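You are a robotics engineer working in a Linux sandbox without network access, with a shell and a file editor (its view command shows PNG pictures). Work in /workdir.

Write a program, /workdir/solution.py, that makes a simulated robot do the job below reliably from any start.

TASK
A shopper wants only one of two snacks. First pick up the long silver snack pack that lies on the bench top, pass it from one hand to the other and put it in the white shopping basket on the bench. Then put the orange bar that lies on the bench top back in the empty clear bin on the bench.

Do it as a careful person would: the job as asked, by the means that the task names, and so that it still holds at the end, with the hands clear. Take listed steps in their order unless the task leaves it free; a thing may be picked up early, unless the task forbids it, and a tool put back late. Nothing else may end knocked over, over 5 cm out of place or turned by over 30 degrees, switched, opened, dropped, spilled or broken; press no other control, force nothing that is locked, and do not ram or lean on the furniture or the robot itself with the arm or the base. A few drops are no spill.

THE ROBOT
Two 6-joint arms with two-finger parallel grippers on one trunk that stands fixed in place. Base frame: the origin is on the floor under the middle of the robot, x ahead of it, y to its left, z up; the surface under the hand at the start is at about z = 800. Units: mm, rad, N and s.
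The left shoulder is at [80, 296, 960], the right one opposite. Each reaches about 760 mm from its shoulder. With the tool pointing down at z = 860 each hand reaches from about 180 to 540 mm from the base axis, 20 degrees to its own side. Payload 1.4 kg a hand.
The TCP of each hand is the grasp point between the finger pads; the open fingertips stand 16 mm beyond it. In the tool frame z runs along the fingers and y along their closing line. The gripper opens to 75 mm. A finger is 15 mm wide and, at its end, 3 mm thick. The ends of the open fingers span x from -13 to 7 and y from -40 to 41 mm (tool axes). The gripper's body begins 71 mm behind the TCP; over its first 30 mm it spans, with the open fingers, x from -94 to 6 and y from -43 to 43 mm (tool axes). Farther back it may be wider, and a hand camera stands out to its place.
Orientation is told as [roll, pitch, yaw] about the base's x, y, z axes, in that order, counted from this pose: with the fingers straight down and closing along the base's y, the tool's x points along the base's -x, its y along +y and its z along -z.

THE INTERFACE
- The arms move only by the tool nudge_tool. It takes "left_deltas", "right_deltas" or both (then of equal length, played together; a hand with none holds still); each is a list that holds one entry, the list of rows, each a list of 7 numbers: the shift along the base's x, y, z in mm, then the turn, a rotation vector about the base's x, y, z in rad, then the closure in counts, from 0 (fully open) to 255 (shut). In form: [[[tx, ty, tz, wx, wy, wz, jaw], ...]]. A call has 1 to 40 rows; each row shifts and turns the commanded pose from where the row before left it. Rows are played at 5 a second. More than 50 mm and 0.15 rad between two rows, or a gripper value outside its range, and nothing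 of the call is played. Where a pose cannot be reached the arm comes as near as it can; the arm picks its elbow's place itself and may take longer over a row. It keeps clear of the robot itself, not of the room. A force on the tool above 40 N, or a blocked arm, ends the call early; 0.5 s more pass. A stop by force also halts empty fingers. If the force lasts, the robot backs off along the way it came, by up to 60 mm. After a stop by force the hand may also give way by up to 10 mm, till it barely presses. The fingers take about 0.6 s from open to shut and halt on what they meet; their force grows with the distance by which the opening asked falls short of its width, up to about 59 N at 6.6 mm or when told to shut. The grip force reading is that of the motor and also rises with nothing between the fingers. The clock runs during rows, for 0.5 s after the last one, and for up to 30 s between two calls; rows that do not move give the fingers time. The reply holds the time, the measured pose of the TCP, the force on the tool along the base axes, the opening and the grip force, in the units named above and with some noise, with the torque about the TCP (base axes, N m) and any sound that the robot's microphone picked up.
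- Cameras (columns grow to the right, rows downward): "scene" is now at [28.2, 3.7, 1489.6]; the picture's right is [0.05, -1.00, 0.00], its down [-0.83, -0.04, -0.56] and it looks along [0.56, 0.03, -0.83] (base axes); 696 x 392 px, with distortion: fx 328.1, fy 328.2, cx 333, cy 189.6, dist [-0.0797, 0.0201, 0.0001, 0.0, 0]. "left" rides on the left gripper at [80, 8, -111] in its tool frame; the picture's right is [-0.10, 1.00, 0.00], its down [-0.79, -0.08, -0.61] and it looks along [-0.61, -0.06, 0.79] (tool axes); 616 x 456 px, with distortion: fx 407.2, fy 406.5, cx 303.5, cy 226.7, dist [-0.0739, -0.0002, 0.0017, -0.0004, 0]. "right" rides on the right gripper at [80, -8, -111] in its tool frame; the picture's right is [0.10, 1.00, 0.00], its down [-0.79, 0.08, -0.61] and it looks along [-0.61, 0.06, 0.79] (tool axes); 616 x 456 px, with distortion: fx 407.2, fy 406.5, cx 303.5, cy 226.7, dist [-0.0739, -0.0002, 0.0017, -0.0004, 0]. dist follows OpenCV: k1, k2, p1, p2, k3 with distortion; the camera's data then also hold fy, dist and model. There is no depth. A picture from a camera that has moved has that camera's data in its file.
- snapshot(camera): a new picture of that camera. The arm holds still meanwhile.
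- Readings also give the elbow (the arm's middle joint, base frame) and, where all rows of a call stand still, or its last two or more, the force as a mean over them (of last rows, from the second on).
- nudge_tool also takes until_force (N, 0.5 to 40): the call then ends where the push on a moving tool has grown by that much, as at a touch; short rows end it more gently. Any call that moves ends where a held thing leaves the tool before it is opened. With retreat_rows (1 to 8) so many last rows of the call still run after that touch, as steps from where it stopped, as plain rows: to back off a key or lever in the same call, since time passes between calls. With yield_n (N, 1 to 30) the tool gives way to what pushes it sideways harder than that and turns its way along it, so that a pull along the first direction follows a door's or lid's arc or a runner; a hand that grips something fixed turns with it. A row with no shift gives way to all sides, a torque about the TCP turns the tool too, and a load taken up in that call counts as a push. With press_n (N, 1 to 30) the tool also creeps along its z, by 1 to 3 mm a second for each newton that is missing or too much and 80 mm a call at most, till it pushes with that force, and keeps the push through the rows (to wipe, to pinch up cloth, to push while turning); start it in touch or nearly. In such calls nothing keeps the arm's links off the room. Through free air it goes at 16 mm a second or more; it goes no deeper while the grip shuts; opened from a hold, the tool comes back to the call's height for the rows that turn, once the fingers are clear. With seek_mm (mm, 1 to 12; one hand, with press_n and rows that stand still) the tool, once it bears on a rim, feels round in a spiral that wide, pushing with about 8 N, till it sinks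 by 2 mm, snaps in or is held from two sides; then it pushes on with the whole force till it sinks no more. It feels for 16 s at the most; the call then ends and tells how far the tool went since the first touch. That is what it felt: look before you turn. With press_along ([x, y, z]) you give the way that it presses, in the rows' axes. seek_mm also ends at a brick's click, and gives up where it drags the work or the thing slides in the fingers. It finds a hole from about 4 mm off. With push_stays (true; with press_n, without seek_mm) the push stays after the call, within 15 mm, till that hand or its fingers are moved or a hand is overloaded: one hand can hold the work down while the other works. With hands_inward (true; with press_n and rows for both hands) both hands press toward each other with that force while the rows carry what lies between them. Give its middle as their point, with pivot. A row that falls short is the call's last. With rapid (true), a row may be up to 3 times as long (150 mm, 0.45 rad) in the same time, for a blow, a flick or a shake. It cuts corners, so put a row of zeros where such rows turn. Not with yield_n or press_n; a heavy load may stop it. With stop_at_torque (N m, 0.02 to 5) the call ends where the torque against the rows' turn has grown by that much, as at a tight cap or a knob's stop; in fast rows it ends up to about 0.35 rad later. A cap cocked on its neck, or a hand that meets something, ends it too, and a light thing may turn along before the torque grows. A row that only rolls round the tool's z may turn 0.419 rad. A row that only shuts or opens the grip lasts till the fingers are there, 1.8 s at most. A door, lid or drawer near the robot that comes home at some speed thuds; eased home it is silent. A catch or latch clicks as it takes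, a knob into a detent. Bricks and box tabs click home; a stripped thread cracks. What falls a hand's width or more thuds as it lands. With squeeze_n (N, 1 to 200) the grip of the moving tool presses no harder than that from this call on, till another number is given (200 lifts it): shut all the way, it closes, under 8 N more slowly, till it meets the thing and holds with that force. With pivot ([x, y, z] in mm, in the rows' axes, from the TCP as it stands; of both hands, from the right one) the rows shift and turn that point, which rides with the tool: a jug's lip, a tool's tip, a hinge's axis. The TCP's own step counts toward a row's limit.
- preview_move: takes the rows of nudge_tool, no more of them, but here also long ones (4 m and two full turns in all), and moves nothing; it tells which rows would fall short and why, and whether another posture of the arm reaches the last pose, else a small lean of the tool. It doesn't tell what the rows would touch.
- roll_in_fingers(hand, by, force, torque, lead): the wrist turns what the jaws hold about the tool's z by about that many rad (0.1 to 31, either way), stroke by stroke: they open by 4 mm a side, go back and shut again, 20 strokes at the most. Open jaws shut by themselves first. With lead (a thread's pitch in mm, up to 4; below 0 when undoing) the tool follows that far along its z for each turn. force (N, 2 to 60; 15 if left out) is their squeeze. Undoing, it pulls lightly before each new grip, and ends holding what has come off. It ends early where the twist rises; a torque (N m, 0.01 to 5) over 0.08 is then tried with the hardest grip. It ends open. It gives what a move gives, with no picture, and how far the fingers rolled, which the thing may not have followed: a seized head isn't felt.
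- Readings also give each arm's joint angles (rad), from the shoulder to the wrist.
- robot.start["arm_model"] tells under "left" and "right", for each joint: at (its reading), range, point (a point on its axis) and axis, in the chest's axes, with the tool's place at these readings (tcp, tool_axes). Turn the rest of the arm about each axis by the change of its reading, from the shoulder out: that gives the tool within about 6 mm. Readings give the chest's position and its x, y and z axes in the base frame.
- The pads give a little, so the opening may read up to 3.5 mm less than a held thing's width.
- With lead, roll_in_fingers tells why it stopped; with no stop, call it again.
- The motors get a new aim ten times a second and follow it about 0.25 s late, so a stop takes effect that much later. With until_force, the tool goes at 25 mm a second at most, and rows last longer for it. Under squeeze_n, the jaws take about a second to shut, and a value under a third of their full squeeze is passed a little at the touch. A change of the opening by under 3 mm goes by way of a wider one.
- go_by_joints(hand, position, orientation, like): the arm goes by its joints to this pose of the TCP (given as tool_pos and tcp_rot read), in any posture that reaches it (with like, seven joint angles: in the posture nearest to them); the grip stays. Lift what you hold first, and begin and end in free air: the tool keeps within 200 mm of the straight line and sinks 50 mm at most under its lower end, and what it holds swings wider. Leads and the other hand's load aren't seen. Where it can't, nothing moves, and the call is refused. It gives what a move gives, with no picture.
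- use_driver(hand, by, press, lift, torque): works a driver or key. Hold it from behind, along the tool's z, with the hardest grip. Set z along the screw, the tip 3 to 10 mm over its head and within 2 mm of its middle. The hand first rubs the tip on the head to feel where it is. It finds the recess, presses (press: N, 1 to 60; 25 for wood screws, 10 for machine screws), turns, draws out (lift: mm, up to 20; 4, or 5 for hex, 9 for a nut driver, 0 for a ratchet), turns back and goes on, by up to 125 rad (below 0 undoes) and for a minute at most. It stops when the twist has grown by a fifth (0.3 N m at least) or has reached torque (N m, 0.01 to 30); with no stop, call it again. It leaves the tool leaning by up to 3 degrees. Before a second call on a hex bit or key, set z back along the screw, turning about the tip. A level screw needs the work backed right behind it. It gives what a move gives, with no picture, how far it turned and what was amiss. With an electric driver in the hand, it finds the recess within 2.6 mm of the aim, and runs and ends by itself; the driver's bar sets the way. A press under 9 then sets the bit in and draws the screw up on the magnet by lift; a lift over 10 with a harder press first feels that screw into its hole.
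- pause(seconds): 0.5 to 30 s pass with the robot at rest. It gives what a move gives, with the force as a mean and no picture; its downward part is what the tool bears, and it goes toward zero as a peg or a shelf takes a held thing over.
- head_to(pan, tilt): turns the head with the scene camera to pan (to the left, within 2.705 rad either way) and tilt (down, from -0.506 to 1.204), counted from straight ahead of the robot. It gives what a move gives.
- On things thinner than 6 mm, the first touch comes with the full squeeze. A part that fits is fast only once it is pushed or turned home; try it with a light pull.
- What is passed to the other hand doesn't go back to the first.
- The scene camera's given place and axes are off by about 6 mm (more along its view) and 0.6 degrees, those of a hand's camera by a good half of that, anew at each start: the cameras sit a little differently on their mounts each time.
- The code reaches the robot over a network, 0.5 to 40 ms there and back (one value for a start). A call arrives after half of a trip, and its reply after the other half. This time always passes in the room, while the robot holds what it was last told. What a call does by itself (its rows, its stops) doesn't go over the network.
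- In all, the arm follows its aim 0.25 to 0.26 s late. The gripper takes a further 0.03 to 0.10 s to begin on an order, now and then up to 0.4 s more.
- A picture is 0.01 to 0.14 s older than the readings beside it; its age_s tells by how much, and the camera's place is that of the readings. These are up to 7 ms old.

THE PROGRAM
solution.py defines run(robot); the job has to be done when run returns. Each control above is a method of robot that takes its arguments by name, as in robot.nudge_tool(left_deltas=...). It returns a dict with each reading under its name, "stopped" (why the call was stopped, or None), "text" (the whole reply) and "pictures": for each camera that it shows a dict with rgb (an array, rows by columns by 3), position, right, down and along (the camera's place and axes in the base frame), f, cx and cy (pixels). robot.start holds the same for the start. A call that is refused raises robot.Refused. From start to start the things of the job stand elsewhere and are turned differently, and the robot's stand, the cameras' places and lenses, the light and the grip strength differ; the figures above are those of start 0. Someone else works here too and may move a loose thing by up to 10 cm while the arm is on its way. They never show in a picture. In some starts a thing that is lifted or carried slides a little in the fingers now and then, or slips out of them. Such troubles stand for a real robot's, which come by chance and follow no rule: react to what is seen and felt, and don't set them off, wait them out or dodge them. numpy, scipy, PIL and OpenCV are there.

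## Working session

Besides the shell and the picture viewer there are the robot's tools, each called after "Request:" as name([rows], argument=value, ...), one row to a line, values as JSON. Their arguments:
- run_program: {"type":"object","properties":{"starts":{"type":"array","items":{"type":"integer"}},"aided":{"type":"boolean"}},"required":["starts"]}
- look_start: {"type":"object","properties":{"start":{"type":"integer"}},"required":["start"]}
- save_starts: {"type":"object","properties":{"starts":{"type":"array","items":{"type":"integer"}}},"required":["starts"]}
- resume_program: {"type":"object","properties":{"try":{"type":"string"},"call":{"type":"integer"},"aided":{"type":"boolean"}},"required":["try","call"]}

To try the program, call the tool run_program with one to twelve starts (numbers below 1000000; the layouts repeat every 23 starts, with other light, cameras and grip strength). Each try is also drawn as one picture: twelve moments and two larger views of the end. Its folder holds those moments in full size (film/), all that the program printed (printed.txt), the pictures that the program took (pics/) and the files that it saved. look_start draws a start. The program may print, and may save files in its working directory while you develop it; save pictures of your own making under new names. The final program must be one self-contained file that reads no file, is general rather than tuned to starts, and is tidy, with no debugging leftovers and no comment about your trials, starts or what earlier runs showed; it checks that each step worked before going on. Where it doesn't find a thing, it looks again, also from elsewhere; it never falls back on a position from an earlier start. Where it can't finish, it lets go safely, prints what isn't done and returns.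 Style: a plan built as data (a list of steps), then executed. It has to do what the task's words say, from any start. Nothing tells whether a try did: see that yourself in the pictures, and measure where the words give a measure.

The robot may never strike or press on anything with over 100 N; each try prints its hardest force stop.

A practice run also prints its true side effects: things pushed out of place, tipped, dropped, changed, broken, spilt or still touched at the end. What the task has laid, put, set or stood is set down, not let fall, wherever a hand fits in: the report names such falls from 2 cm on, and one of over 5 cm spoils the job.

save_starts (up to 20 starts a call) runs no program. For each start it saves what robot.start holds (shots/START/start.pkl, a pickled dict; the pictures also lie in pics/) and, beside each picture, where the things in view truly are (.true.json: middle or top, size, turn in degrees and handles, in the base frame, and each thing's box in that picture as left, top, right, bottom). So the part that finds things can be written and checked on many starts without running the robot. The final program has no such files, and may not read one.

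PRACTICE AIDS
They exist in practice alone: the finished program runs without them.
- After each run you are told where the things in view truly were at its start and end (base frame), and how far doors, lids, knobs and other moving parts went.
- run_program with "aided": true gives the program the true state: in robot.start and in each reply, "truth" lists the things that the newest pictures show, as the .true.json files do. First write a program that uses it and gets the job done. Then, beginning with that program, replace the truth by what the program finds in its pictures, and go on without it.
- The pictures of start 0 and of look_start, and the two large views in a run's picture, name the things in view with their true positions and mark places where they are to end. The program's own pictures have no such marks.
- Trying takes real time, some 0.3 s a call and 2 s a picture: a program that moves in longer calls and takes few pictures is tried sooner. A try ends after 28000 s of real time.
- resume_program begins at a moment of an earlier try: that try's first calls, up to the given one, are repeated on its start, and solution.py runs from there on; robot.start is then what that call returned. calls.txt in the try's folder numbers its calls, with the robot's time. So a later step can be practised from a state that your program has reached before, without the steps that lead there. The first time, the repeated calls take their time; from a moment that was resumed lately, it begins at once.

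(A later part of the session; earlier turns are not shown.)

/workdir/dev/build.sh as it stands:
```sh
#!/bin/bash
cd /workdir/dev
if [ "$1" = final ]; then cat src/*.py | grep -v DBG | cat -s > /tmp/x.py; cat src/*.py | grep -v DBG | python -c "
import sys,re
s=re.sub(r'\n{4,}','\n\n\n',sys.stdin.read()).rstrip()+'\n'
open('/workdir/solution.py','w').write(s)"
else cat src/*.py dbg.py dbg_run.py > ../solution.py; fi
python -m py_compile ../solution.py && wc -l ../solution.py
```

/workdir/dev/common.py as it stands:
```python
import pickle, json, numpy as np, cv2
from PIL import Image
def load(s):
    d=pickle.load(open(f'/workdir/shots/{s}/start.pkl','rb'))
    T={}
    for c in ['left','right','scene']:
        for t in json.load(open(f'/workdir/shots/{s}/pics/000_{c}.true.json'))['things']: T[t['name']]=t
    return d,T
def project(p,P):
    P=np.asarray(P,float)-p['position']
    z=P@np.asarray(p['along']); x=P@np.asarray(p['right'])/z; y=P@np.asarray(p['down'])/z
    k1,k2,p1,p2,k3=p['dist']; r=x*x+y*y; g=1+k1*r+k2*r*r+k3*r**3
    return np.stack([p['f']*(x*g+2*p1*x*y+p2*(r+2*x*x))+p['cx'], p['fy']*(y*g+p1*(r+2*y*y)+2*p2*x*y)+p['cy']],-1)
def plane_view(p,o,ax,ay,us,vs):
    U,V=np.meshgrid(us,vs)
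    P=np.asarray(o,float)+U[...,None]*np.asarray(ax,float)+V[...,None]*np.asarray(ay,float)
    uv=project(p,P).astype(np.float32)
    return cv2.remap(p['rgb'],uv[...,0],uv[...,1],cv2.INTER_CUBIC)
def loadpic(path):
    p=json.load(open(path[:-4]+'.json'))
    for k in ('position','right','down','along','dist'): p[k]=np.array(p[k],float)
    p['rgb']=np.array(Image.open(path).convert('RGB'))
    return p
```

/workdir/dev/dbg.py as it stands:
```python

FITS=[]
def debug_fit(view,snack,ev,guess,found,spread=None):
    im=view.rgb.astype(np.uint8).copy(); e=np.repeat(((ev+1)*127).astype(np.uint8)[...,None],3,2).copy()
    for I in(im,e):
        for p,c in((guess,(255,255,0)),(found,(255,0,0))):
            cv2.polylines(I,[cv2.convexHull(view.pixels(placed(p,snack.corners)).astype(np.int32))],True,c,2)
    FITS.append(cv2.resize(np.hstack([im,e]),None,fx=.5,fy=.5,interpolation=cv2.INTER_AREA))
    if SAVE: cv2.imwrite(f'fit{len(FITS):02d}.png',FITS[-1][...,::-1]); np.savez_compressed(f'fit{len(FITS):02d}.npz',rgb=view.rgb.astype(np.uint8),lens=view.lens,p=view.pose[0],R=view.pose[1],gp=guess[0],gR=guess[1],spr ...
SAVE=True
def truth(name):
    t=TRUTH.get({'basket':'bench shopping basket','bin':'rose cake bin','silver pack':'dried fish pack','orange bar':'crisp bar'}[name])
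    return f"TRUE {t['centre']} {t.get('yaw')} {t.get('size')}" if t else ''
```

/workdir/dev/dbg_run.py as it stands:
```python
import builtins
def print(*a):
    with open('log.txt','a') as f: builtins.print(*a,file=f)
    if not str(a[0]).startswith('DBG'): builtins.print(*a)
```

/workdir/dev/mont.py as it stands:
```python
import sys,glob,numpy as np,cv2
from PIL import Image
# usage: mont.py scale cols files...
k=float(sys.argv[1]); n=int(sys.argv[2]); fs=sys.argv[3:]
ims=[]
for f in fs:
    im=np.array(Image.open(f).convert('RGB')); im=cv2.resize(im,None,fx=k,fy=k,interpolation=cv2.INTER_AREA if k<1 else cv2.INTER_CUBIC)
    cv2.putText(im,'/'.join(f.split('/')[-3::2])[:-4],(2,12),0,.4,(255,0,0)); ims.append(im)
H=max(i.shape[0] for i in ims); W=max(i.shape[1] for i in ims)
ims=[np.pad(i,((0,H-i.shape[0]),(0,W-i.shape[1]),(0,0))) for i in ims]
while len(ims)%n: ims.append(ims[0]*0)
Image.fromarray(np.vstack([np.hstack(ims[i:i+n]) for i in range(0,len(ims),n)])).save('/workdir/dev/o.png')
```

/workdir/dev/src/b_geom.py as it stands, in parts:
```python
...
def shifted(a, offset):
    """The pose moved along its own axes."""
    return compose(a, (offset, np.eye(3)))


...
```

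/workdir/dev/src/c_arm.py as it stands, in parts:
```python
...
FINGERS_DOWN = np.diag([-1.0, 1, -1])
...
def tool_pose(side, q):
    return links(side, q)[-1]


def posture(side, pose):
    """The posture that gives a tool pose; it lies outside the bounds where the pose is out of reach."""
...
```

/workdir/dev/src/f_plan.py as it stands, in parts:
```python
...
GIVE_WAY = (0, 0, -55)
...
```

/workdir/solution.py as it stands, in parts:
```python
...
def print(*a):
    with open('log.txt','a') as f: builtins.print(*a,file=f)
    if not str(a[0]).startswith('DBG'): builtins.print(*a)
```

```bash
cd /workdir; ls runs | tail -30; cut -c1-260 runs/015_start45/log.txt
```

```text
008_start37
008_start6
009_start0
010_start1
010_start2
010_start3
010_start4
010_start5
010_start6
011_start26
011_start3
012_start1
013_start10
013_start11
013_start12
013_start13
013_start14
013_start7
013_start8
013_start9
014_start9
015_start12
015_start38
015_start39
015_start40
015_start41
015_start42
015_start43
015_start44
015_start45
DBG ==== find the basket and the bin
DBG tub basket [704. 314. 800.] 135 TRUE [705.0, 308.0, 935.0] 135.0 [496.0, 336.0, 271.0]
DBG 5.1 right [ 248. -400. 1010.] lag [0. 2. 0.] F [1. 1. 1.] gap 74.9 
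DBG route left 0 [10. 45.] 10
DBG 12.2 left [ 252.  401. 1010.] lag [ 3. -1.  2.] F [ 2. -0.  1.] gap 74.9 
DBG mount [-2.3  0.6  2.6  0.1  0.4  0.3] 3727 0.38
DBG tub basket [707. 309. 800.] 135 TRUE [705.0, 308.0, 935.0] 135.0 [496.0, 336.0, 271.0]
DBG bin 0.1059873029589653
DBG tub bin [ 818. -220.  800.] 0 TRUE [819.0, -220.0, 862.0] -90.0 [266.0, 359.0, 124.0]
DBG ==== pick up the silver pack
DBG snack 1.4781832695007324
DBG lying [508. -48. 810.] [1. 0. 0.] TRUE [510.0, -50.0, 810.0] -90.0 [49.0, 20.0, 166.0]
DBG grasp 0.0 0.35 0.0 103.0 0.0
DBG 27.2 right [ 248. -401. 1010.] lag [-0.  2. -0.] F [ 1. -1.  1.] gap 74.9 
DBG 32.2 right [471. -48. 890.] lag [-2. -0.  3.] F [-4. -4. -1.] gap 74.9 
DBG fit [ 3.92 14.74 20.59  0.01 -0.06 -0.04] -0.96 0.97
DBG seen [511.92 -33.26 830.59] [ 1.   -0.04  0.06] 19 TRUE [510.0, -50.0, 810.0] -90.0 [49.0, 20.0, 166.0]
DBG 33.5 right [479. -32. 876.] lag [ 1. -0.  4.] F [-5. -3. -1.] gap 74.9 
DBG fit [-0.44  1.38 -2.74 -0.   -0.02 -0.  ] -0.97 0.94
DBG seen [511.53 -31.86 827.86] [ 1.   -0.05  0.02] 3 TRUE [510.0, -50.0, 810.0] -90.0 [49.0, 20.0, 166.0]
DBG 35.4 right [478. -29. 855.] lag [2. 1. 8.] F [3. 1. 3.] gap 74.9 
DBG 36.1 right [477. -29. 850.] lag [1. 1. 7.] F [-3. -2.  2.] gap 74.9 
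DBG 36.8 right [478. -29. 847.] lag [2. 2. 8.] F [3. 1. 2.] gap 74.9 
DBG 37.5 right [477. -29. 843.] lag [1. 1. 8.] F [1. 0. 2.] gap 74.9 
DBG 38.2 right [478. -29. 838.] lag [1. 2. 7.] F [0. 1. 2.] gap 74.9 
DBG 38.9 right [478. -29. 835.] lag [2. 1. 8.] F [0. 0. 2.] gap 74.9 
DBG 39.6 right [478. -30. 831.] lag [2. 1. 8.] F [-2. -1.  2.] gap 74.9 
DBG 40.3 right [478. -29. 830.] lag [ 2.  1. 11.] F [-0.  1.  6.] gap 74.9 
DBG 41.0 right [478. -28. 830.] lag [ 2.  2. 15.] F [6. 5. 6.] gap 74.9 
DBG 41.7 right [478. -28. 830.] lag [ 2.  2. 19.] F [1. 1. 6.] gap 74.9 
DBG 42.9 right [477. -28. 830.] lag [1. 2. 8.] F [-2. -2.  2.] gap 74.9 
DBG 45.0 right [478. -28. 830.] lag [2. 2. 7.] F [-3. -2.  1.] gap 49.9 
DBG 45.9 right [479. -28. 830.] lag [3. 2. 7.] F [-4. -2.  1.] gap 49.9 
DBG 48.0 right [475. -31. 896.] lag [-1. -1. -9.] F [-2. -3. -3.] gap 49.9 
DBG fit [-6.65 -3.94  2.25 -0.   -0.09 -0.02] -0.93 0.89
DBG held [-25.    -3.94  14.18] [[-0.97, -0.02, 0.26], [-0.02, 1.0, 0.01], [-0.26, 0.0, -0.97]] [502.67 -36.48 890.88] TRUE [506.0, -50.0, 874.0] -91.0 [49.0, 20.0, 166.0]
DBG ==== bring the basket within reach
DBG tub basket [707. 309. 800.] 135 TRUE [705.0, 308.0, 935.0] 135.0 [496.0, 336.0, 271.0]
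DBG draw 180 32
DBG fit [-1.16 -0.54  1.63  0.01  0.   -0.01] -0.98 0.88
DBG held [-24.3   -4.45  12.3 ] [[-0.96, -0.03, 0.26], [-0.03, 1.0, -0.0], [-0.26, -0.01, -0.96]] [501.36 -36.92 892.43] TRUE [506.0, -50.0, 874.0] -91.0 [49.0, 20.0, 166.0]
DBG meeting [ 0.18  0.97  1.02  1.12  1.1  -0.86] [[508. -65. 895.]] [[0.52, 0.66, 0.53], [-0.8, 0.17, 0.58], [0.29, -0.73, 0.62]] [40.] [0.]
DBG route right 0 [66. 36.] 36
DBG 55.9 right [493. -86. 889.] lag [0. 1. 4.] F [-4.  1.  0.] gap 49.9 
DBG tub basket [707. 309. 800.] 135 TRUE [705.0, 308.0, 935.0] 135.0 [496.0, 336.0, 271.0]
DBG rim (160, 160) 0.2 -0.4 3.0 [ 0.01  0.36  1.1   1.26 -0.15  0.8 ] 0.0
DBG 57.4 left [ 251.  401. 1009.] lag [ 2. -1.  0.] F [1. 1. 0.] gap 74.9 
DBG route left 0 [45. 23.] 23
DBG 63.2 left [ 460.  314. 1106.] lag [-0. -3.  1.] F [-5. -1. -4.] gap 74.9 
DBG 64.9 left [ 481.  310. 1060.] lag [-0.  0. -0.] F [2. 1. 1.] gap 74.9 
DBG 67.2 left [ 480.  309. 1056.] lag [-1.  0. -4.] F [-1.  0. -1.] gap 16.4 
DBG 68.1 left [ 480.  309. 1056.] lag [-1.  0. -4.] F [ 0.  0. -0.] gap 16.4 
DBG 72.8 left [ 297.  308. 1057.] lag [ 6.  1. -3.] F [ 3.  0. -0.] gap 16.4 
DBG 73.7 left [ 297.  308. 1057.] lag [-4.  1. -3.] F [-2.  1. -0.] gap 16.4 
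DBG 75.2 left [ 299.  308. 1059.] lag [-2.  1. -1.] F [-2. -0. -2.] gap 74.9 
DBG 76.9 left [ 280.  315. 1104.] lag [-0.  1. -1.] F [-1. -2. -5.] gap 74.9 
DBG route left 0 [23. 45.] 23
DBG 82.8 left [ 281.  414. 1132.] lag [ 0. -1.  2.] F [ 2. -1.  2.] gap 74.9 
DBG tub basket [522. 301. 800.] 134 TRUE [521.0, 301.0, 935.0] 134.0 [496.0, 336.0, 271.0]
DBG ==== pass the pack to the left hand
DBG 84.1 left [ 281.  414. 1131.] lag [ 0. -1.  2.] F [-0. -1.  1.] gap 74.9 
DBG fit [ 1.59  0.12 -1.92  0.03  0.01  0.01] -0.77 0.94
DBG held [-25.32  -4.36  14.57] [[-0.96, -0.02, 0.27], [-0.03, 1.0, -0.03], [-0.27, -0.04, -0.96]] [509.4  -61.7  896.99] TRUE [507.0, -57.0, 888.0] -8.0 [49.0, 20.0, 166.0]
DBG meeting [ 0.16  0.94  1.04  1.14  1.06 -0.89] [[508. -78. 894.]] [[0.51, 0.68, 0.52], [-0.8, 0.17, 0.57], [0.3, -0.71, 0.63]] [40.] [0.]
DBG 85.4 right [ 491. -100.  879.] lag [-1.  2. -7.] F [ 6. -1.  0.] gap 49.9 
DBG fit [-0.75  0.24  0.1   0.03  0.   -0.  ] -0.78 0.94
DBG held [-24.64  -4.11  14.26] [[-0.96, -0.02, 0.27], [-0.04, 1.0, -0.06], [-0.27, -0.07, -0.96]] [506.3  -77.06 886.4 ] TRUE [504.0, -71.0, 877.0] -10.0 [49.0, 20.0, 166.0]
DBG route left 0 [45.  3.] 3
DBG 93.7 left [467. -40. 958.] lag [-1. -2.  6.] F [-2.  1.  1.] gap 74.9 
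DBG fit [-1.05 -1.38 -3.06 -0.01  0.11  0.01] -0.95 0.89
DBG 96.0 left [522. -43. 902.] lag [-3.  2.  1.] F [-4.  2.  2.] gap 74.9 
DBG 97.0 left [525. -45. 902.] lag [-3.  2.  2.] F [-4.  3.  1.] gap 74.9 
DBG fit [-5.94  4.02 -0.43 -0.01  0.   -0.01] -0.97 0.91
DBG 98.0 left [520. -47. 897.] lag [ 1.  2. -4.] F [ 3. -2. -1.] gap 74.9 
DBG 98.9 left [519. -47. 896.] lag [ 1.  4. -7.] F [ 1.  0. -2.] gap 74.9 
DBG 103.1 left [521. -51. 901.] lag [ 3. -0. -2.] F [ 2. -1. -0.] gap 19.9 
DBG 104.0 left [521. -51. 901.] lag [ 3. -0. -2.] F [1. 0. 0.] gap 19.9 
DBG 105.3 right [ 491. -101.  880.] lag [-2.  1. -6.] F [-5.  1. -1.] gap 74.9 
DBG 107.0 right [ 528. -147.  910.] lag [29.  3. -3.] F [-12.   5.  -3.] gap 74.9 
DBG ==== have the pack in the left hand
DBG ==== put the pack in the basket
DBG 111.4 right [ 249. -402. 1009.] lag [0. 1. 1.] F [ 2. -1.  2.] gap 74.9 
DBG fit [-5.92  0.99 -3.17 -0.02 -0.02  0.06] -0.89 0.92
DBG held [45.92  3.17 -0.99] [[-1.0, -0.02, -0.06], [0.06, 0.02, -1.0], [0.02, -1.0, -0.02]] [495.5  -83.49 877.98] TRUE [503.0, -69.0, 876.0] -12.0 [49.0, 20.0, 166.0]
DBG tub basket [523. 302. 800.] 134 TRUE [521.0, 301.0, 935.0] 134.0 [496.0, 336.0, 271.0]
DBG route left 0 [27. 97.] 27
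DBG 122.8 left [ 466.  268. 1242.] lag [ 2. -3. -2.] F [ 3. -2.  5.] gap 19.5 
DBG 124.7 left [ 441.  343. 1174.] lag [ 1. -1. -1.] F [ 2. -1.  2.] gap 19.5 
DBG again [1.58 0.01]
DBG fit [-3.88  4.14 -1.59 -0.01  0.02 -0.04] -0.92 0.98
DBG held [50.    4.9  -4.88] [[-1.0, 0.0, -0.01], [0.01, 0.03, -1.0], [-0.0, -1.0, -0.03]] [ 439.02  393.6  1179.3 ] TRUE [441.0, 375.0, 1170.0] 0.0 [49.0, 20.0, 166.0]
DBG lay [ 0.    0.68  1.51  0.95 -0.03  1.53] 18.4566857372364
DBG route left 0 [96. 21.] 21
DBG 133.7 left [492. 340. 884.] lag [0. 1. 4.] F [0. 0. 1.] gap 19.5 
DBG 135.6 left [483. 340. 848.] lag [-0.  0.  3.] F [-2.  0.  0.] gap 19.5 
DBG 136.3 left [482. 340. 843.] lag [-1.  0.  2.] F [-5.  1. -1.] gap 19.5 
DBG 137.0 left [482. 340. 842.] lag [1. 0. 4.] F [-0.  1.  1.] gap 19.5 
DBG 137.7 left [480. 340. 837.] lag [0. 0. 3.] F [-2.  1.  1.] gap 19.5 
DBG 138.4 left [479. 340. 834.] lag [1. 1. 5.] F [2. 0. 1.] gap 19.5 
DBG 139.1 left [478. 342. 832.] lag [1. 2. 6.] F [-7. -1.  2.] gap 19.5 
DBG 139.8 left [478. 342. 829.] lag [2. 2. 7.] F [-4. -0.  1.] gap 19.5 
DBG 140.5 left [478. 342. 828.] lag [ 3.  2. 11.] F [-6.  1.  2.] gap 19.5 
DBG 141.2 left [478. 342. 828.] lag [ 5.  2. 15.] F [-6.  0.  4.] gap 19.5 
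DBG 141.9 left [478. 342. 828.] lag [ 7.  2. 18.] F [-2.  0.  6.] gap 19.5 
DBG down TRUE [478.0, 375.0, 829.0] 177.0 [49.0, 20.0, 166.0]
DBG 142.8 left [478. 342. 828.] lag [ 4.  2. 13.] F [ 2. -0.  5.] gap 19.5 
DBG 144.6 left [478. 343. 829.] lag [ 4.  3. 14.] F [ 1. -0. -0.] gap 41.3 
DBG 147.3 left [496. 341. 907.] lag [-0.  1. -4.] F [ 3. -0.  0.] gap 41.3 
DBG in 1488
DBG 150.0 left [ 442.  341. 1174.] lag [1. 1. 0.] F [1. 0. 1.] gap 41.3 
DBG 153.9 left [ 281.  415. 1132.] lag [1. 1. 2.] F [ 2. -1.  2.] gap 41.3 
DBG ==== have the basket in its place
DBG tub basket [523. 301. 800.] 134 TRUE [521.0, 301.0, 935.0] 134.0 [496.0, 336.0, 271.0]
DBG rim (135, 160) 0.25 -0.4 4.0 [-0.12 -0.32  1.81  1.19 -0.07  0.72] 0.0
DBG 155.6 left [ 281.  415. 1132.] lag [1. 1. 2.] F [ 1. -1.  3.] gap 74.5 
DBG route left 0 [45. 23.] 23
DBG 161.0 left [ 293.  291. 1108.] lag [ 0. -2.  3.] F [ 2. -1.  2.] gap 74.5 
DBG 162.7 left [ 312.  287. 1063.] lag [-2.  0.  3.] F [-0.  1.  1.] gap 74.5 
DBG 165.2 left [ 314.  288. 1062.] lag [-0.  1.  2.] F [-1. -0. -0.] gap 17.2 
DBG 166.1 left [ 314.  288. 1062.] lag [-0.  1.  2.] F [-1.  1.  0.] gap 17.2 
DBG 170.8 left [ 492.  290. 1062.] lag [-17.  -1.   2.] F [-10.  -1.   1.] gap 16.8 
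DBG 171.7 left [ 492.  290. 1062.] lag [-7. -1.  2.] F [ 5. -0.  5.] gap 16.8 
DBG 173.2 left [ 496.  290. 1060.] lag [-2. -1.  0.] F [ 3. -1.  2.] gap 74.5 
DBG 174.9 left [ 476.  295. 1102.] lag [-1. -2. -3.] F [-2. -0. -2.] gap 74.5 
DBG route left 0 [23. 45.] 23
DBG 181.3 left [ 246.  403. 1010.] lag [-2. -1.  1.] F [ 0. -0.  2.] gap 74.5 
DBG tub basket [702. 296. 800.] 132 TRUE [700.0, 296.0, 935.0] 132.0 [496.0, 336.0, 271.0]
DBG ==== pick up the orange bar
DBG snack 1.7559581995010376
DBG lying [ 504. -268.  814.] [1. 0. 0.] TRUE [510.0, -270.0, 814.0] -90.0 [30.0, 28.0, 125.0]
DBG grasp 0.0 0.35 0.0 92.0 0.0
DBG 182.9 right [ 248. -402. 1008.] lag [0. 1. 0.] F [ 0. -1.  1.] gap 74.9 
DBG 186.2 right [ 481. -270.  889.] lag [-3. -2.  2.] F [-5. -1.  0.] gap 74.9 
DBG fit [ 6.55 -2.68 20.9   0.01 -0.04 -0.05] -0.94 0.98
DBG seen [ 510.55 -270.68  834.9 ] [ 1.   -0.05  0.04] 12 TRUE [510.0, -270.0, 814.0] -90.0 [30.0, 28.0, 125.0]
DBG 187.5 right [ 492. -269.  875.] lag [-1. -0.  2.] F [-3.  0.  0.] gap 74.9 
DBG fit [-2.38  0.26  0.36 -0.01 -0.01 -0.01] -0.98 0.95
DBG seen [ 508.18 -270.31  835.26] [ 1.   -0.05  0.01] 4 TRUE [510.0, -270.0, 814.0] -90.0 [30.0, 28.0, 125.0]
DBG 189.2 right [ 490. -268.  856.] lag [1. 1. 5.] F [-2. -0.  1.] gap 74.9 
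DBG 189.9 right [ 490. -268.  851.] lag [1. 1. 5.] F [-0. -1.  2.] gap 74.9 
DBG 190.6 right [ 491. -268.  849.] lag [3. 1. 7.] F [-0. -0.  2.] gap 74.9 
DBG 191.3 right [ 490. -269.  844.] lag [2. 0. 6.] F [-2. -1.  2.] gap 74.9 
DBG 192.0 right [ 491. -269.  841.] lag [2. 0. 7.] F [0. 0. 2.] gap 74.9 
DBG 192.7 right [ 490. -269.  836.] lag [2. 0. 6.] F [ 0. -1.  2.] gap 74.9 
DBG 193.4 right [ 491. -268.  833.] lag [2. 1. 6.] F [0. 0. 2.] gap 74.9 
DBG 194.1 right [ 491. -268.  828.] lag [3. 0. 6.] F [ 0. -1.  2.] gap 74.9 
DBG 194.8 right [ 492. -269.  827.] lag [ 3. -0.  8.] F [5. 1. 3.] gap 74.9 
DBG 195.5 right [ 492. -268.  826.] lag [ 3.  1. 11.] F [ 2. -0.  7.] gap 74.9 
DBG 196.2 right [ 492. -268.  826.] lag [ 3.  1. 15.] F [ 2. -0.  8.] gap 74.9 
DBG 197.3 right [ 492. -268.  827.] lag [3. 1. 5.] F [ 2. -0. -0.] gap 74.9 
DBG 200.6 right [ 491. -268.  826.] lag [2. 0. 4.] F [-0. -0.  2.] gap 29.6 
DBG 201.6 right [ 491. -268.  826.] lag [2. 0. 4.] F [1. 0. 1.] gap 29.6 
DBG 203.8 right [ 487. -269.  900.] lag [-2. -0. -8.] F [-0. -0. -3.] gap 29.6 
DBG fit [-8.05 -3.59  5.17  0.   -0.01  0.01] -0.91 0.94
DBG held [-11.97  -3.59   2.06] [[-0.94, 0.01, 0.34], [0.01, 1.0, -0.01], [-0.34, -0.0, -0.94]] [ 498.5  -273.49  901.83] TRUE [505.0, -271.0, 886.0] -89.0 [30.0, 28.0, 125.0]
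DBG ==== put the bar in the bin
DBG fit [-0.8  -0.    0.6   0.    0.01  0.  ] -0.92 0.93
DBG held [-11.42  -3.61   1.22] [[-0.94, 0.02, 0.34], [0.01, 1.0, -0.01], [-0.34, -0.01, -0.94]] [ 497.71 -273.47  902.44] TRUE [505.0, -271.0, 886.0] -89.0 [30.0, 28.0, 125.0]
DBG bin 0.08127797394990921
DBG tub bin [ 822. -218.  800.] 0 TRUE [819.0, -220.0, 862.0] -90.0 [266.0, 359.0, 124.0]
DBG 210.4 right [ 737. -271. 1048.] lag [-1.  2.  8.] F [-14.   0.  -4.] gap 29.6 
DBG bin 0.0848863422870636
DBG again [5. 0.]
DBG fit [-20.21  -1.03 -16.57   0.01   0.05   0.02] -0.93 0.84
DBG held [13.24 -4.87  9.84] [[-0.92, 0.04, 0.39], [0.03, 1.0, -0.03], [-0.39, -0.02, -0.92]] [ 741.14 -274.28 1031.06] TRUE [741.0, -265.0, 990.0] -83.0 [30.0, 28.0, 125.0]
DBG lay [ 0.05  1.28  0.5   0.54 -0.03  0.03] 16.468469616516018
DBG 214.6 right [ 731. -274.  889.] lag [ -7.  -1. -12.] F [-3.  0. -4.] gap 29.6 stopped in row 7 (right hand): the force on the tool passed its limit at 40 N (the readings are from after the stop); the commanded pose is now the measured one stops so far: 1, 
Setback on the way to put the bar in the bin: the right hand stopped early: stopped in row 7 (right hand): the force on the tool passed its limit at 40 N (the readings are from after the stop); the commanded pose is now the measured one.
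DBG ==== pick up the orange bar
DBG ==== put the bar in the bin
DBG fit [11.68  1.72 -2.49 -0.01  0.41 -0.02] -0.9 0.81
DBG held [ 3.54 -2.65 16.67] [[-0.69, 0.02, 0.73], [0.02, 1.0, -0.01], [-0.73, 0.01, -0.69]] [ 741.52 -275.63  875.97] TRUE [724.0, -270.0, 838.0] -87.0 [30.0, 28.0, 125.0]
DBG bin 0.0676368996500969
DBG tub bin [ 818. -220.  800.] 0 TRUE [819.0, -220.0, 862.0] -90.0 [266.0, 359.0, 124.0]
DBG 217.8 right [ 723. -273.  918.] lag [ -10.    5. -119.] F [14.  1.  2.] gap 29.6 stopped in row 5 (right hand): the force on the tool passed its limit at 40 N (the readings are from after the stop); the commanded pose is now the measured one stops so far: 
Setback on the way to put the bar in the bin: the right hand stopped early: stopped in row 5 (right hand): the force on the tool passed its limit at 40 N (the readings are from after the stop); the commanded pose is now the measured one.
DBG ==== pick up the orange bar
DBG ==== put the bar in the bin
DBG fit [ 8.65 -1.04 11.59 -0.01 -0.01  0.01] -0.6 0.89
DBG held [ 3.54 -2.65 16.67] [[-0.69, 0.02, 0.73], [0.02, 1.0, -0.01], [-0.73, 0.01, -0.69]] [ 733.95 -275.06  904.09] TRUE [726.0, -269.0, 891.0] -86.0 [30.0, 28.0, 125.0]
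DBG bin 0.05177680775523186
DBG tub bin [ 822. -218.  800.] 0 TRUE [819.0, -220.0, 862.0] -90.0 [266.0, 359.0, 124.0]
DBG 221.7 right [ 733. -275.  981.] lag [ -5.   1. -59.] F [13.  1.  3.] gap 29.6 stopped in row 8 (right hand): the force on the tool passed its limit at 40 N (the readings are from after the stop); the commanded pose is now the measured one stops so far: 3, 
Setback on the way to put the bar in the bin: the right hand stopped early: stopped in row 8 (right hand): the force on the tool passed its limit at 40 N (the readings are from after the stop); the commanded pose is now the measured one.
DBG ==== pick up the orange bar
DBG ==== put the bar in the bin
DBG fit [-3.39 -1.65  5.07  0.02 -0.14 -0.  ] -0.81 0.87
DBG held [ 2.13 -4.34 10.75] [[-0.78, 0.02, 0.63], [0.01, 1.0, -0.02], [-0.63, -0.01, -0.78]] [ 741.15 -278.17  972.88] TRUE [742.0, -269.0, 963.0] -85.0 [30.0, 28.0, 125.0]
DBG bin 0.06665787100791931
DBG tub bin [ 818. -218.  800.] 0 TRUE [819.0, -220.0, 862.0] -90.0 [266.0, 359.0, 124.0]
DBG 224.8 right [ 731. -274. 1034.] lag [-2.  0. -3.] F [-24.  -0. -11.] gap 29.6  stops so far: 3, the hardest at 40 N
DBG bin 0.09512922912836075
DBG again [0. 0.]
DBG fit [ 2.09 -0.67  3.97 -0.01 -0.06 -0.02] -0.82 0.88
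DBG held [-1.99 -5.02  8.98] [[-0.82, -0.0, 0.58], [-0.0, 1.0, 0.0], [-0.58, 0.0, -0.82]] [ 739.9  -278.13 1031.2 ] TRUE [740.0, -268.0, 1008.0] -84.0 [30.0, 28.0, 125.0]
DBG lay [0.01 1.29 0.5  0.55 0.1  0.04] 17.503169792287032
DBG 227.4 right [ 728. -273. 1010.] lag [ -5.  -1. 119.] F [16.  0.  2.] gap 29.6 stopped in row 2 (right hand): the force on the tool passed its limit at 40 N (the readings are from after the stop); the commanded pose is now the measured one stops so far: 4, 
Setback on the way to put the bar in the bin: the right hand stopped early: stopped in row 2 (right hand): the force on the tool passed its limit at 40 N (the readings are from after the stop); the commanded pose is now the measured one.
DBG ==== pick up the orange bar
DBG ==== put the bar in the bin
DBG fit [-0.36 -0.24 -1.03 -0.01 -0.03 -0.03] -0.82 0.89
DBG held [-1.1  -5.26  9.61] [[-0.83, -0.03, 0.56], [-0.02, 1.0, 0.03], [-0.56, 0.01, -0.83]] [ 737.48 -277.34 1005.72] TRUE [740.0, -268.0, 1002.0] -84.0 [30.0, 28.0, 125.0]
DBG bin 0.09295785427093506
DBG tub bin [ 818. -220.  800.] 0 TRUE [819.0, -220.0, 862.0] -90.0 [266.0, 359.0, 124.0]
DBG 230.6 right [ 728. -273. 1016.] lag [ -4.   2. -21.] F [ 6. -0. -1.] gap 29.6 stopped in row 3 (right hand): the force on the tool passed its limit at 40 N (the readings are from after the stop); the commanded pose is now the measured one stops so far: 5, 
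Setback on the way to put the bar in the bin: the right hand stopped early: stopped in row 3 (right hand): the force on the tool passed its limit at 40 N (the readings are from after the stop); the commanded pose is now the measured one.
DBG ==== empty the right hand
DBG route right 0 [97. 48.] 45
DBG 237.9 right [ 491. -236.  898.] lag [-0. -1. 22.] F [ 4. -0. -0.] gap 29.6  stops so far: 5, the hardest at 40 N
DBG 239.8 right [ 486. -236.  874.] lag [ 3. -0. 33.] F [-0. -0.  2.] gap 29.6  stops so far: 5, the hardest at 40 N
DBG 240.5 right [ 484. -237.  868.] lag [ 3. -1. 31.] F [-2. -1.  0.] gap 29.6  stops so far: 5, the hardest at 40 N
DBG 241.2 right [ 483. -237.  864.] lag [ 3. -0. 31.] F [1. 0. 0.] gap 29.6  stops so far: 5, the hardest at 40 N
DBG 241.9 right [ 482. -236.  859.] lag [ 3.  0. 30.] F [-6. -3.  0.] gap 29.6  stops so far: 5, the hardest at 40 N
DBG 242.6 right [ 481. -236.  856.] lag [ 3.  1. 31.] F [-0. -0.  2.] gap 29.6  stops so far: 5, the hardest at 40 N
DBG 243.3 right [ 480. -237.  853.] lag [ 3.  0. 32.] F [-3. -1.  2.] gap 29.6  stops so far: 5, the hardest at 40 N
DBG 244.0 right [ 479. -237.  848.] lag [ 4.  1. 32.] F [-3. -1.  0.] gap 29.6  stops so far: 5, the hardest at 40 N
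DBG 244.7 right [ 477. -238.  845.] lag [ 4.  0. 32.] F [ 1. -0.  1.] gap 29.6  stops so far: 5, the hardest at 40 N
DBG 245.4 right [ 476. -238.  841.] lag [ 4.  0. 32.] F [-2. -0.  2.] gap 29.6  stops so far: 5, the hardest at 40 N
DBG 246.1 right [ 475. -238.  838.] lag [ 4.  1. 33.] F [-2. -1.  3.] gap 29.6  stops so far: 5, the hardest at 40 N
DBG 246.8 right [ 475. -238.  837.] lag [ 6.  1. 36.] F [-4. -2.  2.] gap 29.6  stops so far: 5, the hardest at 40 N
DBG 247.5 right [ 474. -238.  837.] lag [ 7.  1. 39.] F [-4. -1.  4.] gap 29.6  stops so far: 5, the hardest at 40 N
DBG 248.2 right [ 475. -239.  836.] lag [ 9.  1. 43.] F [-4. -0.  8.] gap 29.6  stops so far: 5, the hardest at 40 N
DBG down TRUE [497.0, -245.0, 825.0] -95.0 [30.0, 28.0, 125.0]
DBG 249.1 right [ 475. -238.  837.] lag [ 7.  0. 37.] F [-2. -1.  4.] gap 29.6  stops so far: 5, the hardest at 40 N
DBG 250.4 right [ 475. -238.  836.] lag [ 6.  1. 36.] F [-2. -1.  2.] gap 51.5  stops so far: 5, the hardest at 40 N
DBG 253.5 right [ 495. -235.  926.] lag [-1. -1. 19.] F [ 0.  0. -2.] gap 51.5  stops so far: 5, the hardest at 40 N
DBG ==== empty the left hand
DBG ==== have the basket in its place
DBG ==== take the hands clear
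DBG 256.9 right [ 252. -404. 1037.] lag [ 4. -1. 28.] F [-1.  1. -1.] gap 51.5  stops so far: 5, the hardest at 40 N
DBG !!resync right [ 4.32 -1.17 27.92]
Not done: put the bar in the bin
```

```bash
cd /workdir; cut -c1-140 runs/015_start45/calls.txt | sed -n '60,82p;150,175p'; cat dev/x3.py | tail -30; cat dev/t9.py; ls runs/015_start45 | head -50
```

```text
60 84.1 s snapshot
61 85.4 s nudge_tool
62 85.4 s snapshot
63 93.7 s nudge_tool
64 93.7 s snapshot
65 96.0 s nudge_tool
66 97.0 s nudge_tool
67 97.0 s snapshot
68 98.0 s nudge_tool
69 98.9 s nudge_tool
70 103.1 s nudge_tool
71 104.0 s nudge_tool
72 105.3 s nudge_tool
73 107.0 s nudge_tool
74 111.4 s nudge_tool
75 111.4 s snapshot
76 111.6 s snapshot
77 122.8 s nudge_tool
78 124.7 s nudge_tool
79 124.7 s snapshot
80 124.9 s snapshot
81 133.7 s nudge_tool
82 135.6 s nudge_tool
150 227.4 s snapshot
151 227.7 s snapshot
152 230.6 s nudge_tool
153 237.9 s nudge_tool
154 239.8 s nudge_tool
155 240.5 s nudge_tool
156 241.2 s nudge_tool
157 241.9 s nudge_tool
158 242.6 s nudge_tool
159 243.3 s nudge_tool
160 244.0 s nudge_tool
161 244.7 s nudge_tool
162 245.4 s nudge_tool
163 246.1 s nudge_tool
164 246.8 s nudge_tool
165 247.5 s nudge_tool
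166 248.2 s nudge_tool
167 249.1 s nudge_tool
168 250.4 s nudge_tool
169 253.5 s nudge_tool
170 256.9 s nudge_tool

def run(robot):
    def t(r): return [l for l in r['text'].split('\n') if not l.startswith(('right','chest','head','left_m','left_e','left j'))]
    print(t(robot.preview_move(left_deltas=[[[0,0,0,0,0,0,255]]])))
    print(t(robot.preview_move(left_deltas=[[[0,0,0,0,0,0,102]]])))
    print(t(robot.nudge_tool(left_deltas=[[[0,0,0,0,0,0,255]]])))
    print(t(robot.nudge_tool(left_deltas=[[[0,0,0,0,0,0,102]]*3])))
    print(t(robot.nudge_tool(left_deltas=[[[2,0,10,0,0,0,102]]*6])))
from lib import *
for s in range(23):
    d,T=load(s); b=T['bench shopping basket']; B=Basket(*b['centre'][:2],np.radians(b['yaw'])); n=T['rose cake bin']; N=Bin(*n['centre'][:2],np.radians(n['yaw']+90)); px=T['dried fish pack']['centre'][0]
    toward=(root('left')-B.at)*(1,1,0); o=[]; t=time.time()
    for far in range(0,301,30):
        near=B.moved(toward*far/length(toward)); h=choose_lay(Space('left',[near]),near,PACK,inverse(TAKE),45,25)[1]; o.append(round(h))
        if h<16: break
    c=near.at+np.array([(a*182,b*113,0) for a in(-1,1) for b in (-1,1)])@near.axes.T
    print(s,o,'far',far,'x',round(near.at[0]),'edge',px-135,'overhang',round(px-135-c[:,0].min()),round(time.time()-t,1))
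calls.txt
film
film.png
fit01.npz
fit01.png
fit02.npz
fit02.png
fit03.npz
fit03.png
fit04.npz
fit04.png
fit05.npz
fit05.png
fit06.npz
fit06.png
fit07.npz
fit07.png
fit08.npz
fit08.png
fit09.npz
fit09.png
fit10.npz
fit10.png
fit11.npz
fit11.png
fit12.npz
fit12.png
fit13.npz
fit13.png
fit14.npz
fit14.png
fit15.npz
fit15.png
fit16.npz
fit16.png
fit17.npz
fit17.png
fit18.npz
fit18.png
fit19.npz
fit19.png
fit20.npz
fit20.png
log.txt
pics
printed.txt
solution.py
```

```bash
cd /workdir/dev; cat > x4.py <<'EOF'

def run(robot):
    def t(r): return [l for l in r['text'].split('\n') if not l.startswith(('left','chest','head','right_m','right_e','right_f'))]
    print(t(robot.start))
    print(t(robot.pause(seconds=2)))
    print(t(robot.nudge_tool(right_deltas=[[[0,0,0,0,0,0,255 if robot.start['right_finger_gap']<70 else 0]]*3])))
    robot.snapshot(camera='scene'); robot.snapshot(camera='right'); robot.snapshot(camera='left')
EOF
./build.sh; cat x4.py >> ../solution.py
```

```text
1175 ../solution.py
```

Request:
resume_program(try="015_start45", call=73)

```text
start 45: the program ran to its end; ended at 111 s after 5 calls; force stops 0; side effects: bench basket was pushed out of place; fish stick is still touched; picture: runs/016_start45/film.png
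truly, at the start (base frame, mm): dried fish pack middle [510.0, -50.0, 810.0], turned -90.0 degrees; bench shopping basket middle [705.0, 308.0, 935.0], turned 135.0 degrees; crisp bar middle [510.0, -270.0, 814.0], turned -90.0 degrees; rose cake bin middle [819.0, -220.0, 862.0], turned -90.0 degrees; calculator middle [500.0, -550.0, 810.0], turned -90.0 degrees; right basket handle middle [557.0, 457.0, 1077.0], turned to -0.0 degrees (shut 0.0, open 120.0); top bench drawer middle [640.0, 154.0, 686.0], slid to 0.0 (shut 0.0, open 455.0)
truly, at the end (base frame, mm): dried fish pack middle [503.0, -69.0, 876.0], turned -12.0 degrees; bench shopping basket middle [521.0, 301.0, 935.0], turned 134.0 degrees; crisp bar middle [510.0, -270.0, 814.0], turned -90.0 degrees; rose cake bin middle [819.0, -220.0, 862.0], turned -90.0 degrees; left basket handle middle [666.0, 150.0, 1077.0], turned to -0.0 degrees (shut 0.0, open 120.0); top bench drawer middle [640.0, 154.0, 686.0], slid to 0.0 (shut 0.0, open 455.0); second bench drawer middle [640.0, 154.0, 564.0], slid to 0.0 (shut 0.0, open 455.0); calculator middle [500.0, -550.0, 810.0], turned -90.0 degrees; bags key middle [742.0, -518.0, 880.0], slid to -0.0 (shut 0.0, open 3.0)
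truly, parts that move: right basket handle turns from 0 (shut) to 120 (open) degrees: -0 at the start, -0 to -0 on the way, -0 at the end; top bench drawer slides from 0 (shut) to 455 (open) mm: 0 at the start, 0 to 0 on the way, 0 at the end; second bench drawer slides from 0 (shut) to 455 (open) mm: 0 at the start, 0 to 0 on the way, 0 at the end; right carton flap turns from 0 (shut) to 270 (open) degrees: 12 at the start, 12 to 12 on the way, 12 at the end; left basket handle turns from 0 (shut) to 120 (open) degrees: -0 at the start, -0 to -0 on the way, -0 at the end; bags key slides from 0 (shut) to 3 (open) mm: -0 at the start, -0 to -0 on the way, -0 at the end
['time_s: 107.0', 'right_tool_pos: [527.8, -146.6, 909.6]', 'right_tcp_rot: [0.679, -0.881, 0.82]', 'right_wrist_force: [-11.8, 5.5, -3.9]', 'right_joint angles: [0.059, 1.011, 0.0, 0.801, 1.326, 0.518, -1.089]', "right joints allow a turn about the tool's z of: [0.524, -0.873]"]
['time_s: 109.5', 'right_tool_pos: [527.9, -146.6, 909.6]', 'right_tcp_rot: [0.679, -0.881, 0.82]', 'right_wrist_force: [-11.5, 5.3, -4.7]', 'right_joint angles: [0.059, 1.011, 0.0, 0.801, 1.326, 0.518, -1.089]']
['time_s: 110.7', 'right_tool_pos: [528.0, -146.6, 909.7]', 'right_tcp_rot: [0.679, -0.881, 0.82]', 'right_wrist_force: [-12.1, 5.2, -4.0]', 'right_joint angles: [0.059, 1.012, 0.0, 0.799, 1.326, 0.518, -1.089]', "right joints allow a turn about the tool's z of: [0.524, -0.873]"]
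```

Request:
resume_program(try="015_start45", call=152)

```text
start 45: the program ran to its end; ended at 234 s after 5 calls; force stops 5, the hardest at 40 N; side effects: picked bar is still touched; picture: runs/017_start45/film.png
truly, at the start (base frame, mm): dried fish pack middle [510.0, -50.0, 810.0], turned -90.0 degrees; bench shopping basket middle [705.0, 308.0, 935.0], turned 135.0 degrees; crisp bar middle [510.0, -270.0, 814.0], turned -90.0 degrees; rose cake bin middle [819.0, -220.0, 862.0], turned -90.0 degrees; calculator middle [500.0, -550.0, 810.0], turned -90.0 degrees; right basket handle middle [557.0, 457.0, 1077.0], turned to -0.0 degrees (shut 0.0, open 120.0); top bench drawer middle [640.0, 154.0, 686.0], slid to 0.0 (shut 0.0, open 455.0)
truly, at the end (base frame, mm): dried fish pack middle [659.0, 371.0, 829.0], turned -85.0 degrees; bench shopping basket middle [700.0, 296.0, 935.0], turned 132.0 degrees; crisp bar middle [738.0, -267.0, 997.0], turned -84.0 degrees; rose cake bin middle [819.0, -220.0, 862.0], turned -90.0 degrees; crackers key middle [742.0, -567.0, 880.0], slid to -0.0 (shut 0.0, open 3.0); right basket handle middle [559.0, 451.0, 1077.0], turned to -0.0 degrees (shut 0.0, open 120.0); tare key middle [742.0, -617.0, 880.0], slid to -0.0 (shut 0.0, open 3.0); calculator middle [500.0, -550.0, 810.0], turned -90.0 degrees; price scale middle [911.0, -640.0, 992.0], turned -90.0 degrees; scale platter middle [930.0, -590.0, 889.0], slid to 0.0 (shut -2.0, open 6.0); print key middle [742.0, -666.0, 880.0], slid to -0.0 (shut 0.0, open 3.0); left basket handle middle [840.0, 140.0, 1077.0], turned to -0.0 degrees (shut 0.0, open 120.0)
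truly, parts that move: right basket handle turns from 0 (shut) to 120 (open) degrees: -0 at the start, -0 to -0 on the way, -0 at the end; top bench drawer slides from 0 (shut) to 455 (open) mm: 0 at the start, 0 to 0 on the way, 0 at the end; left basket handle turns from 0 (shut) to 120 (open) degrees: -0 at the start, -0 to -0 on the way, -0 at the end; bars key slides from 0 (shut) to 3 (open) mm: -0 at the start, -0 to -0 on the way, -0 at the end; second bench drawer slides from 0 (shut) to 455 (open) mm: 0 at the start, 0 to 0 on the way, 0 at the end; bags key slides from 0 (shut) to 3 (open) mm: -0 at the start, -0 to -0 on the way, -0 at the end; right carton flap turns from 0 (shut) to 270 (open) degrees: 12 at the start, 12 to 12 on the way, 12 at the end; crackers key slides from 0 (shut) to 3 (open) mm: -0 at the start, -0 to -0 on the way, -0 at the end
['time_s: 230.6', 'right_tool_pos: [728.3, -272.8, 1016.4]', 'right_tcp_rot: [0.145, -1.044, -0.051]', 'right_wrist_force: [6.5, 0.4, -0.5]', 'right_joint angles: [0.017, 0.99, 0.0, 0.543, 0.562, 1.484, 0.033]', "right joints allow a turn about the tool's z of: [1.92, -2.094]", 'stops so far: 5, the hardest at 40 N', 'stopped in row 3 (right hand): the force on the tool passed its limit at 40 N (the readings are from after the stop); the commanded pose is now the measured one']
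['time_s: 233.1', 'right_tool_pos: [730.4, -272.8, 1024.1]', 'right_tcp_rot: [0.148, -1.063, -0.053]', 'right_wrist_force: [14.6, 0.4, 2.8]', 'right_joint angles: [0.017, 0.991, 0.0, 0.525, 0.559, 1.484, 0.033]', 'stops so far: 5, the hardest at 40 N']
['time_s: 234.2', 'right_tool_pos: [730.4, -272.8, 1024.2]', 'right_tcp_rot: [0.148, -1.063, -0.053]', 'right_wrist_force: [13.7, -0.4, 2.9]', 'right_joint angles: [0.017, 0.99, 0.0, 0.525, 0.559, 1.484, 0.033]', "right joints allow a turn about the tool's z of: [1.92, -2.094]", 'stops so far: 5, the hardest at 40 N']
```

```bash
cd /workdir/dev; ls ../runs/016_start45/pics/*.png | tail -3; python mont.py 1 2 $(ls ../runs/016_start45/pics/*.png | tail -3); python - <<'EOF'
from lib import *
q=np.array([0.16,0.94,1.04,1.14,1.06,-0.89])
t=tool_pose('right',q); g=shifted(t,GIVE_WAY); print(t,g[0],posture('right',g))
print(Rotation.from_matrix(g[1]@FINGERS_DOWN.T).as_euler('xyz'))
EOF
```

```text
../runs/016_start45/pics/092_scene.png
../runs/016_start45/pics/093_right.png
../runs/016_start45/pics/094_left.png
(array([ 491.85, -100.29,  887.59]), array([[-0.55, -0.83, -0.13],
       [-0.47,  0.18,  0.86],
       [-0.69,  0.53, -0.49]])) [ 498.92 -147.75  914.47] [ 0.06  1.02  0.8   1.48  1.05 -1.09]
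[ 0.83 -0.76  0.71]
```

View /workdir/dev/o.png

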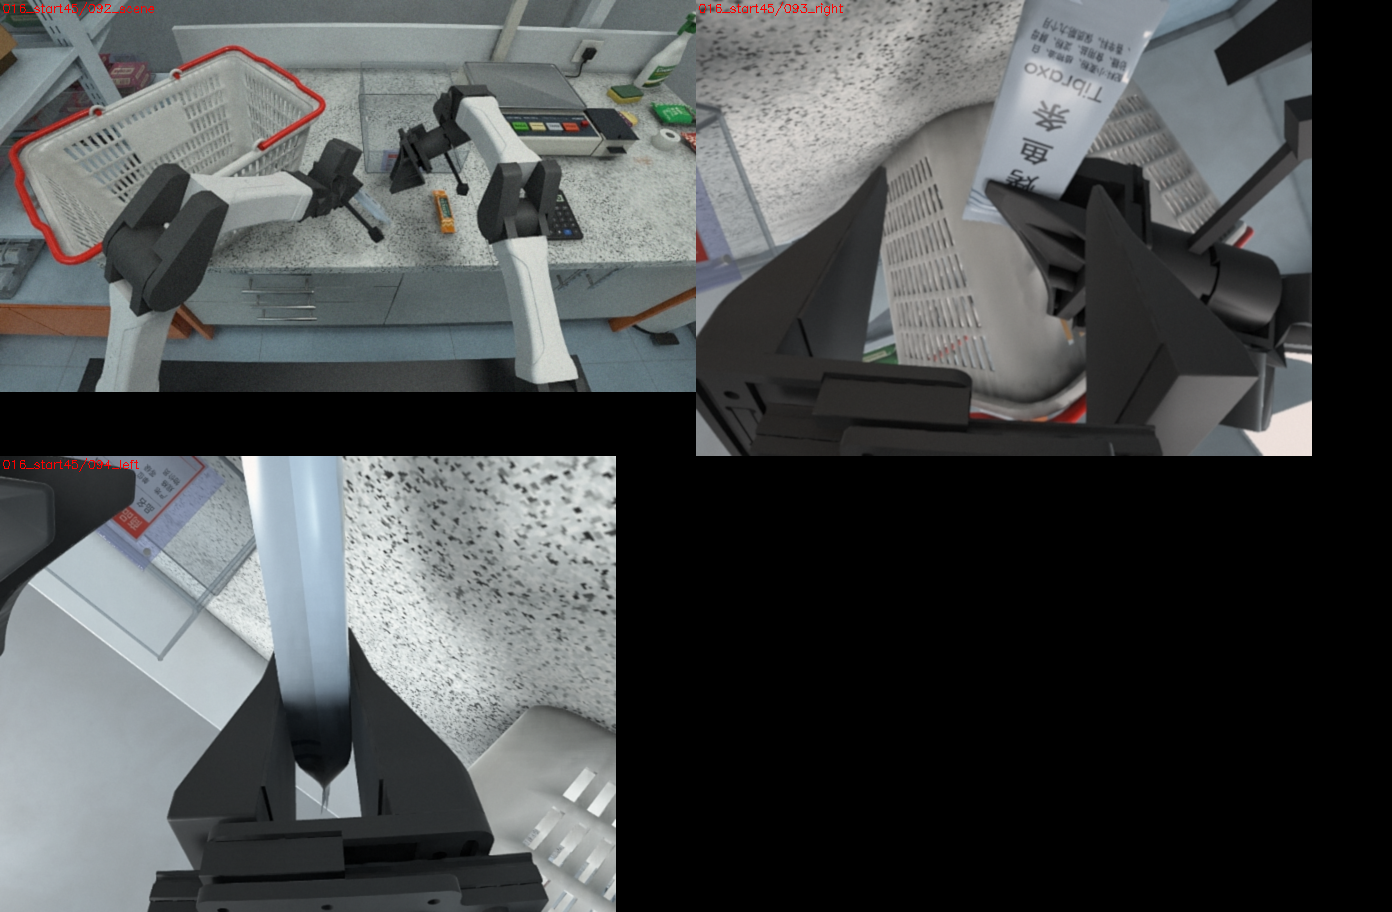

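```bash
cd /workdir/dev; ls ../runs/016_start45/film; python - <<'EOF'
import cv2,numpy as np,glob
a=cv2.imread('/workdir/runs/016_start45/pics/092_scene.png')[60:260,350:600]
a=cv2.resize(a,None,fx=3,fy=3,interpolation=cv2.INTER_CUBIC)
cv2.imwrite('o.png',a)
EOF
python - <<'EOF'
from common import load
d,T=load(0)
for j in d['arm_model']['right']['joints'] if 'joints' in d['arm_model']['right'] else d['arm_model']['right'].items(): print(j)
EOF
```

```text
00_0s.png
01_12s.png
02_18s.png
03_32s.png
04_38s.png
05_48s.png
06_56s.png
07_73s.png
08_83s.png
09_99s.png
10_105s.png
11_111s.png
('at', [0.00489, 0.46775, 0.0, 1.62804, 1.04493, 1.56382, -0.00349])
('range', [[-2.58309, 3.01942], [-1.53589, 2.05949], [0.0, 0.0], [0.03491, 3.05433], [-1.53589, 1.53589], [0.03491, 3.10669], [-2.05949, 2.05949]])
('point', [[60.0, -300.0, -40.9], [80.0, -299.9, 0.0], [80.0, -299.9, 0.0], [199.0, -299.3, 235.6], [441.1, -298.1, 164.7], [480.7, -298.0, 90.8], [441.2, -297.9, 55.4]])
('axis', [[0.0, 0.0, 1.0], [-0.0049, 1.0, 0.0], [0.0, 0.0, 0.0], [-0.0049, 1.0, 0.0], [-0.0049, 1.0, 0.0], [-1.0, -0.0049, -0.0008], [0.0008, 0.007, -1.0]])
('slides', [False, False, False, False, False, False, False])
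('tcp', [397.3, -297.3, -75.6])
('tool_axes', [[-1.0, -0.0083, -0.0009], [-0.0083, 0.9999, 0.007], [0.0008, 0.007, -1.0]])
```

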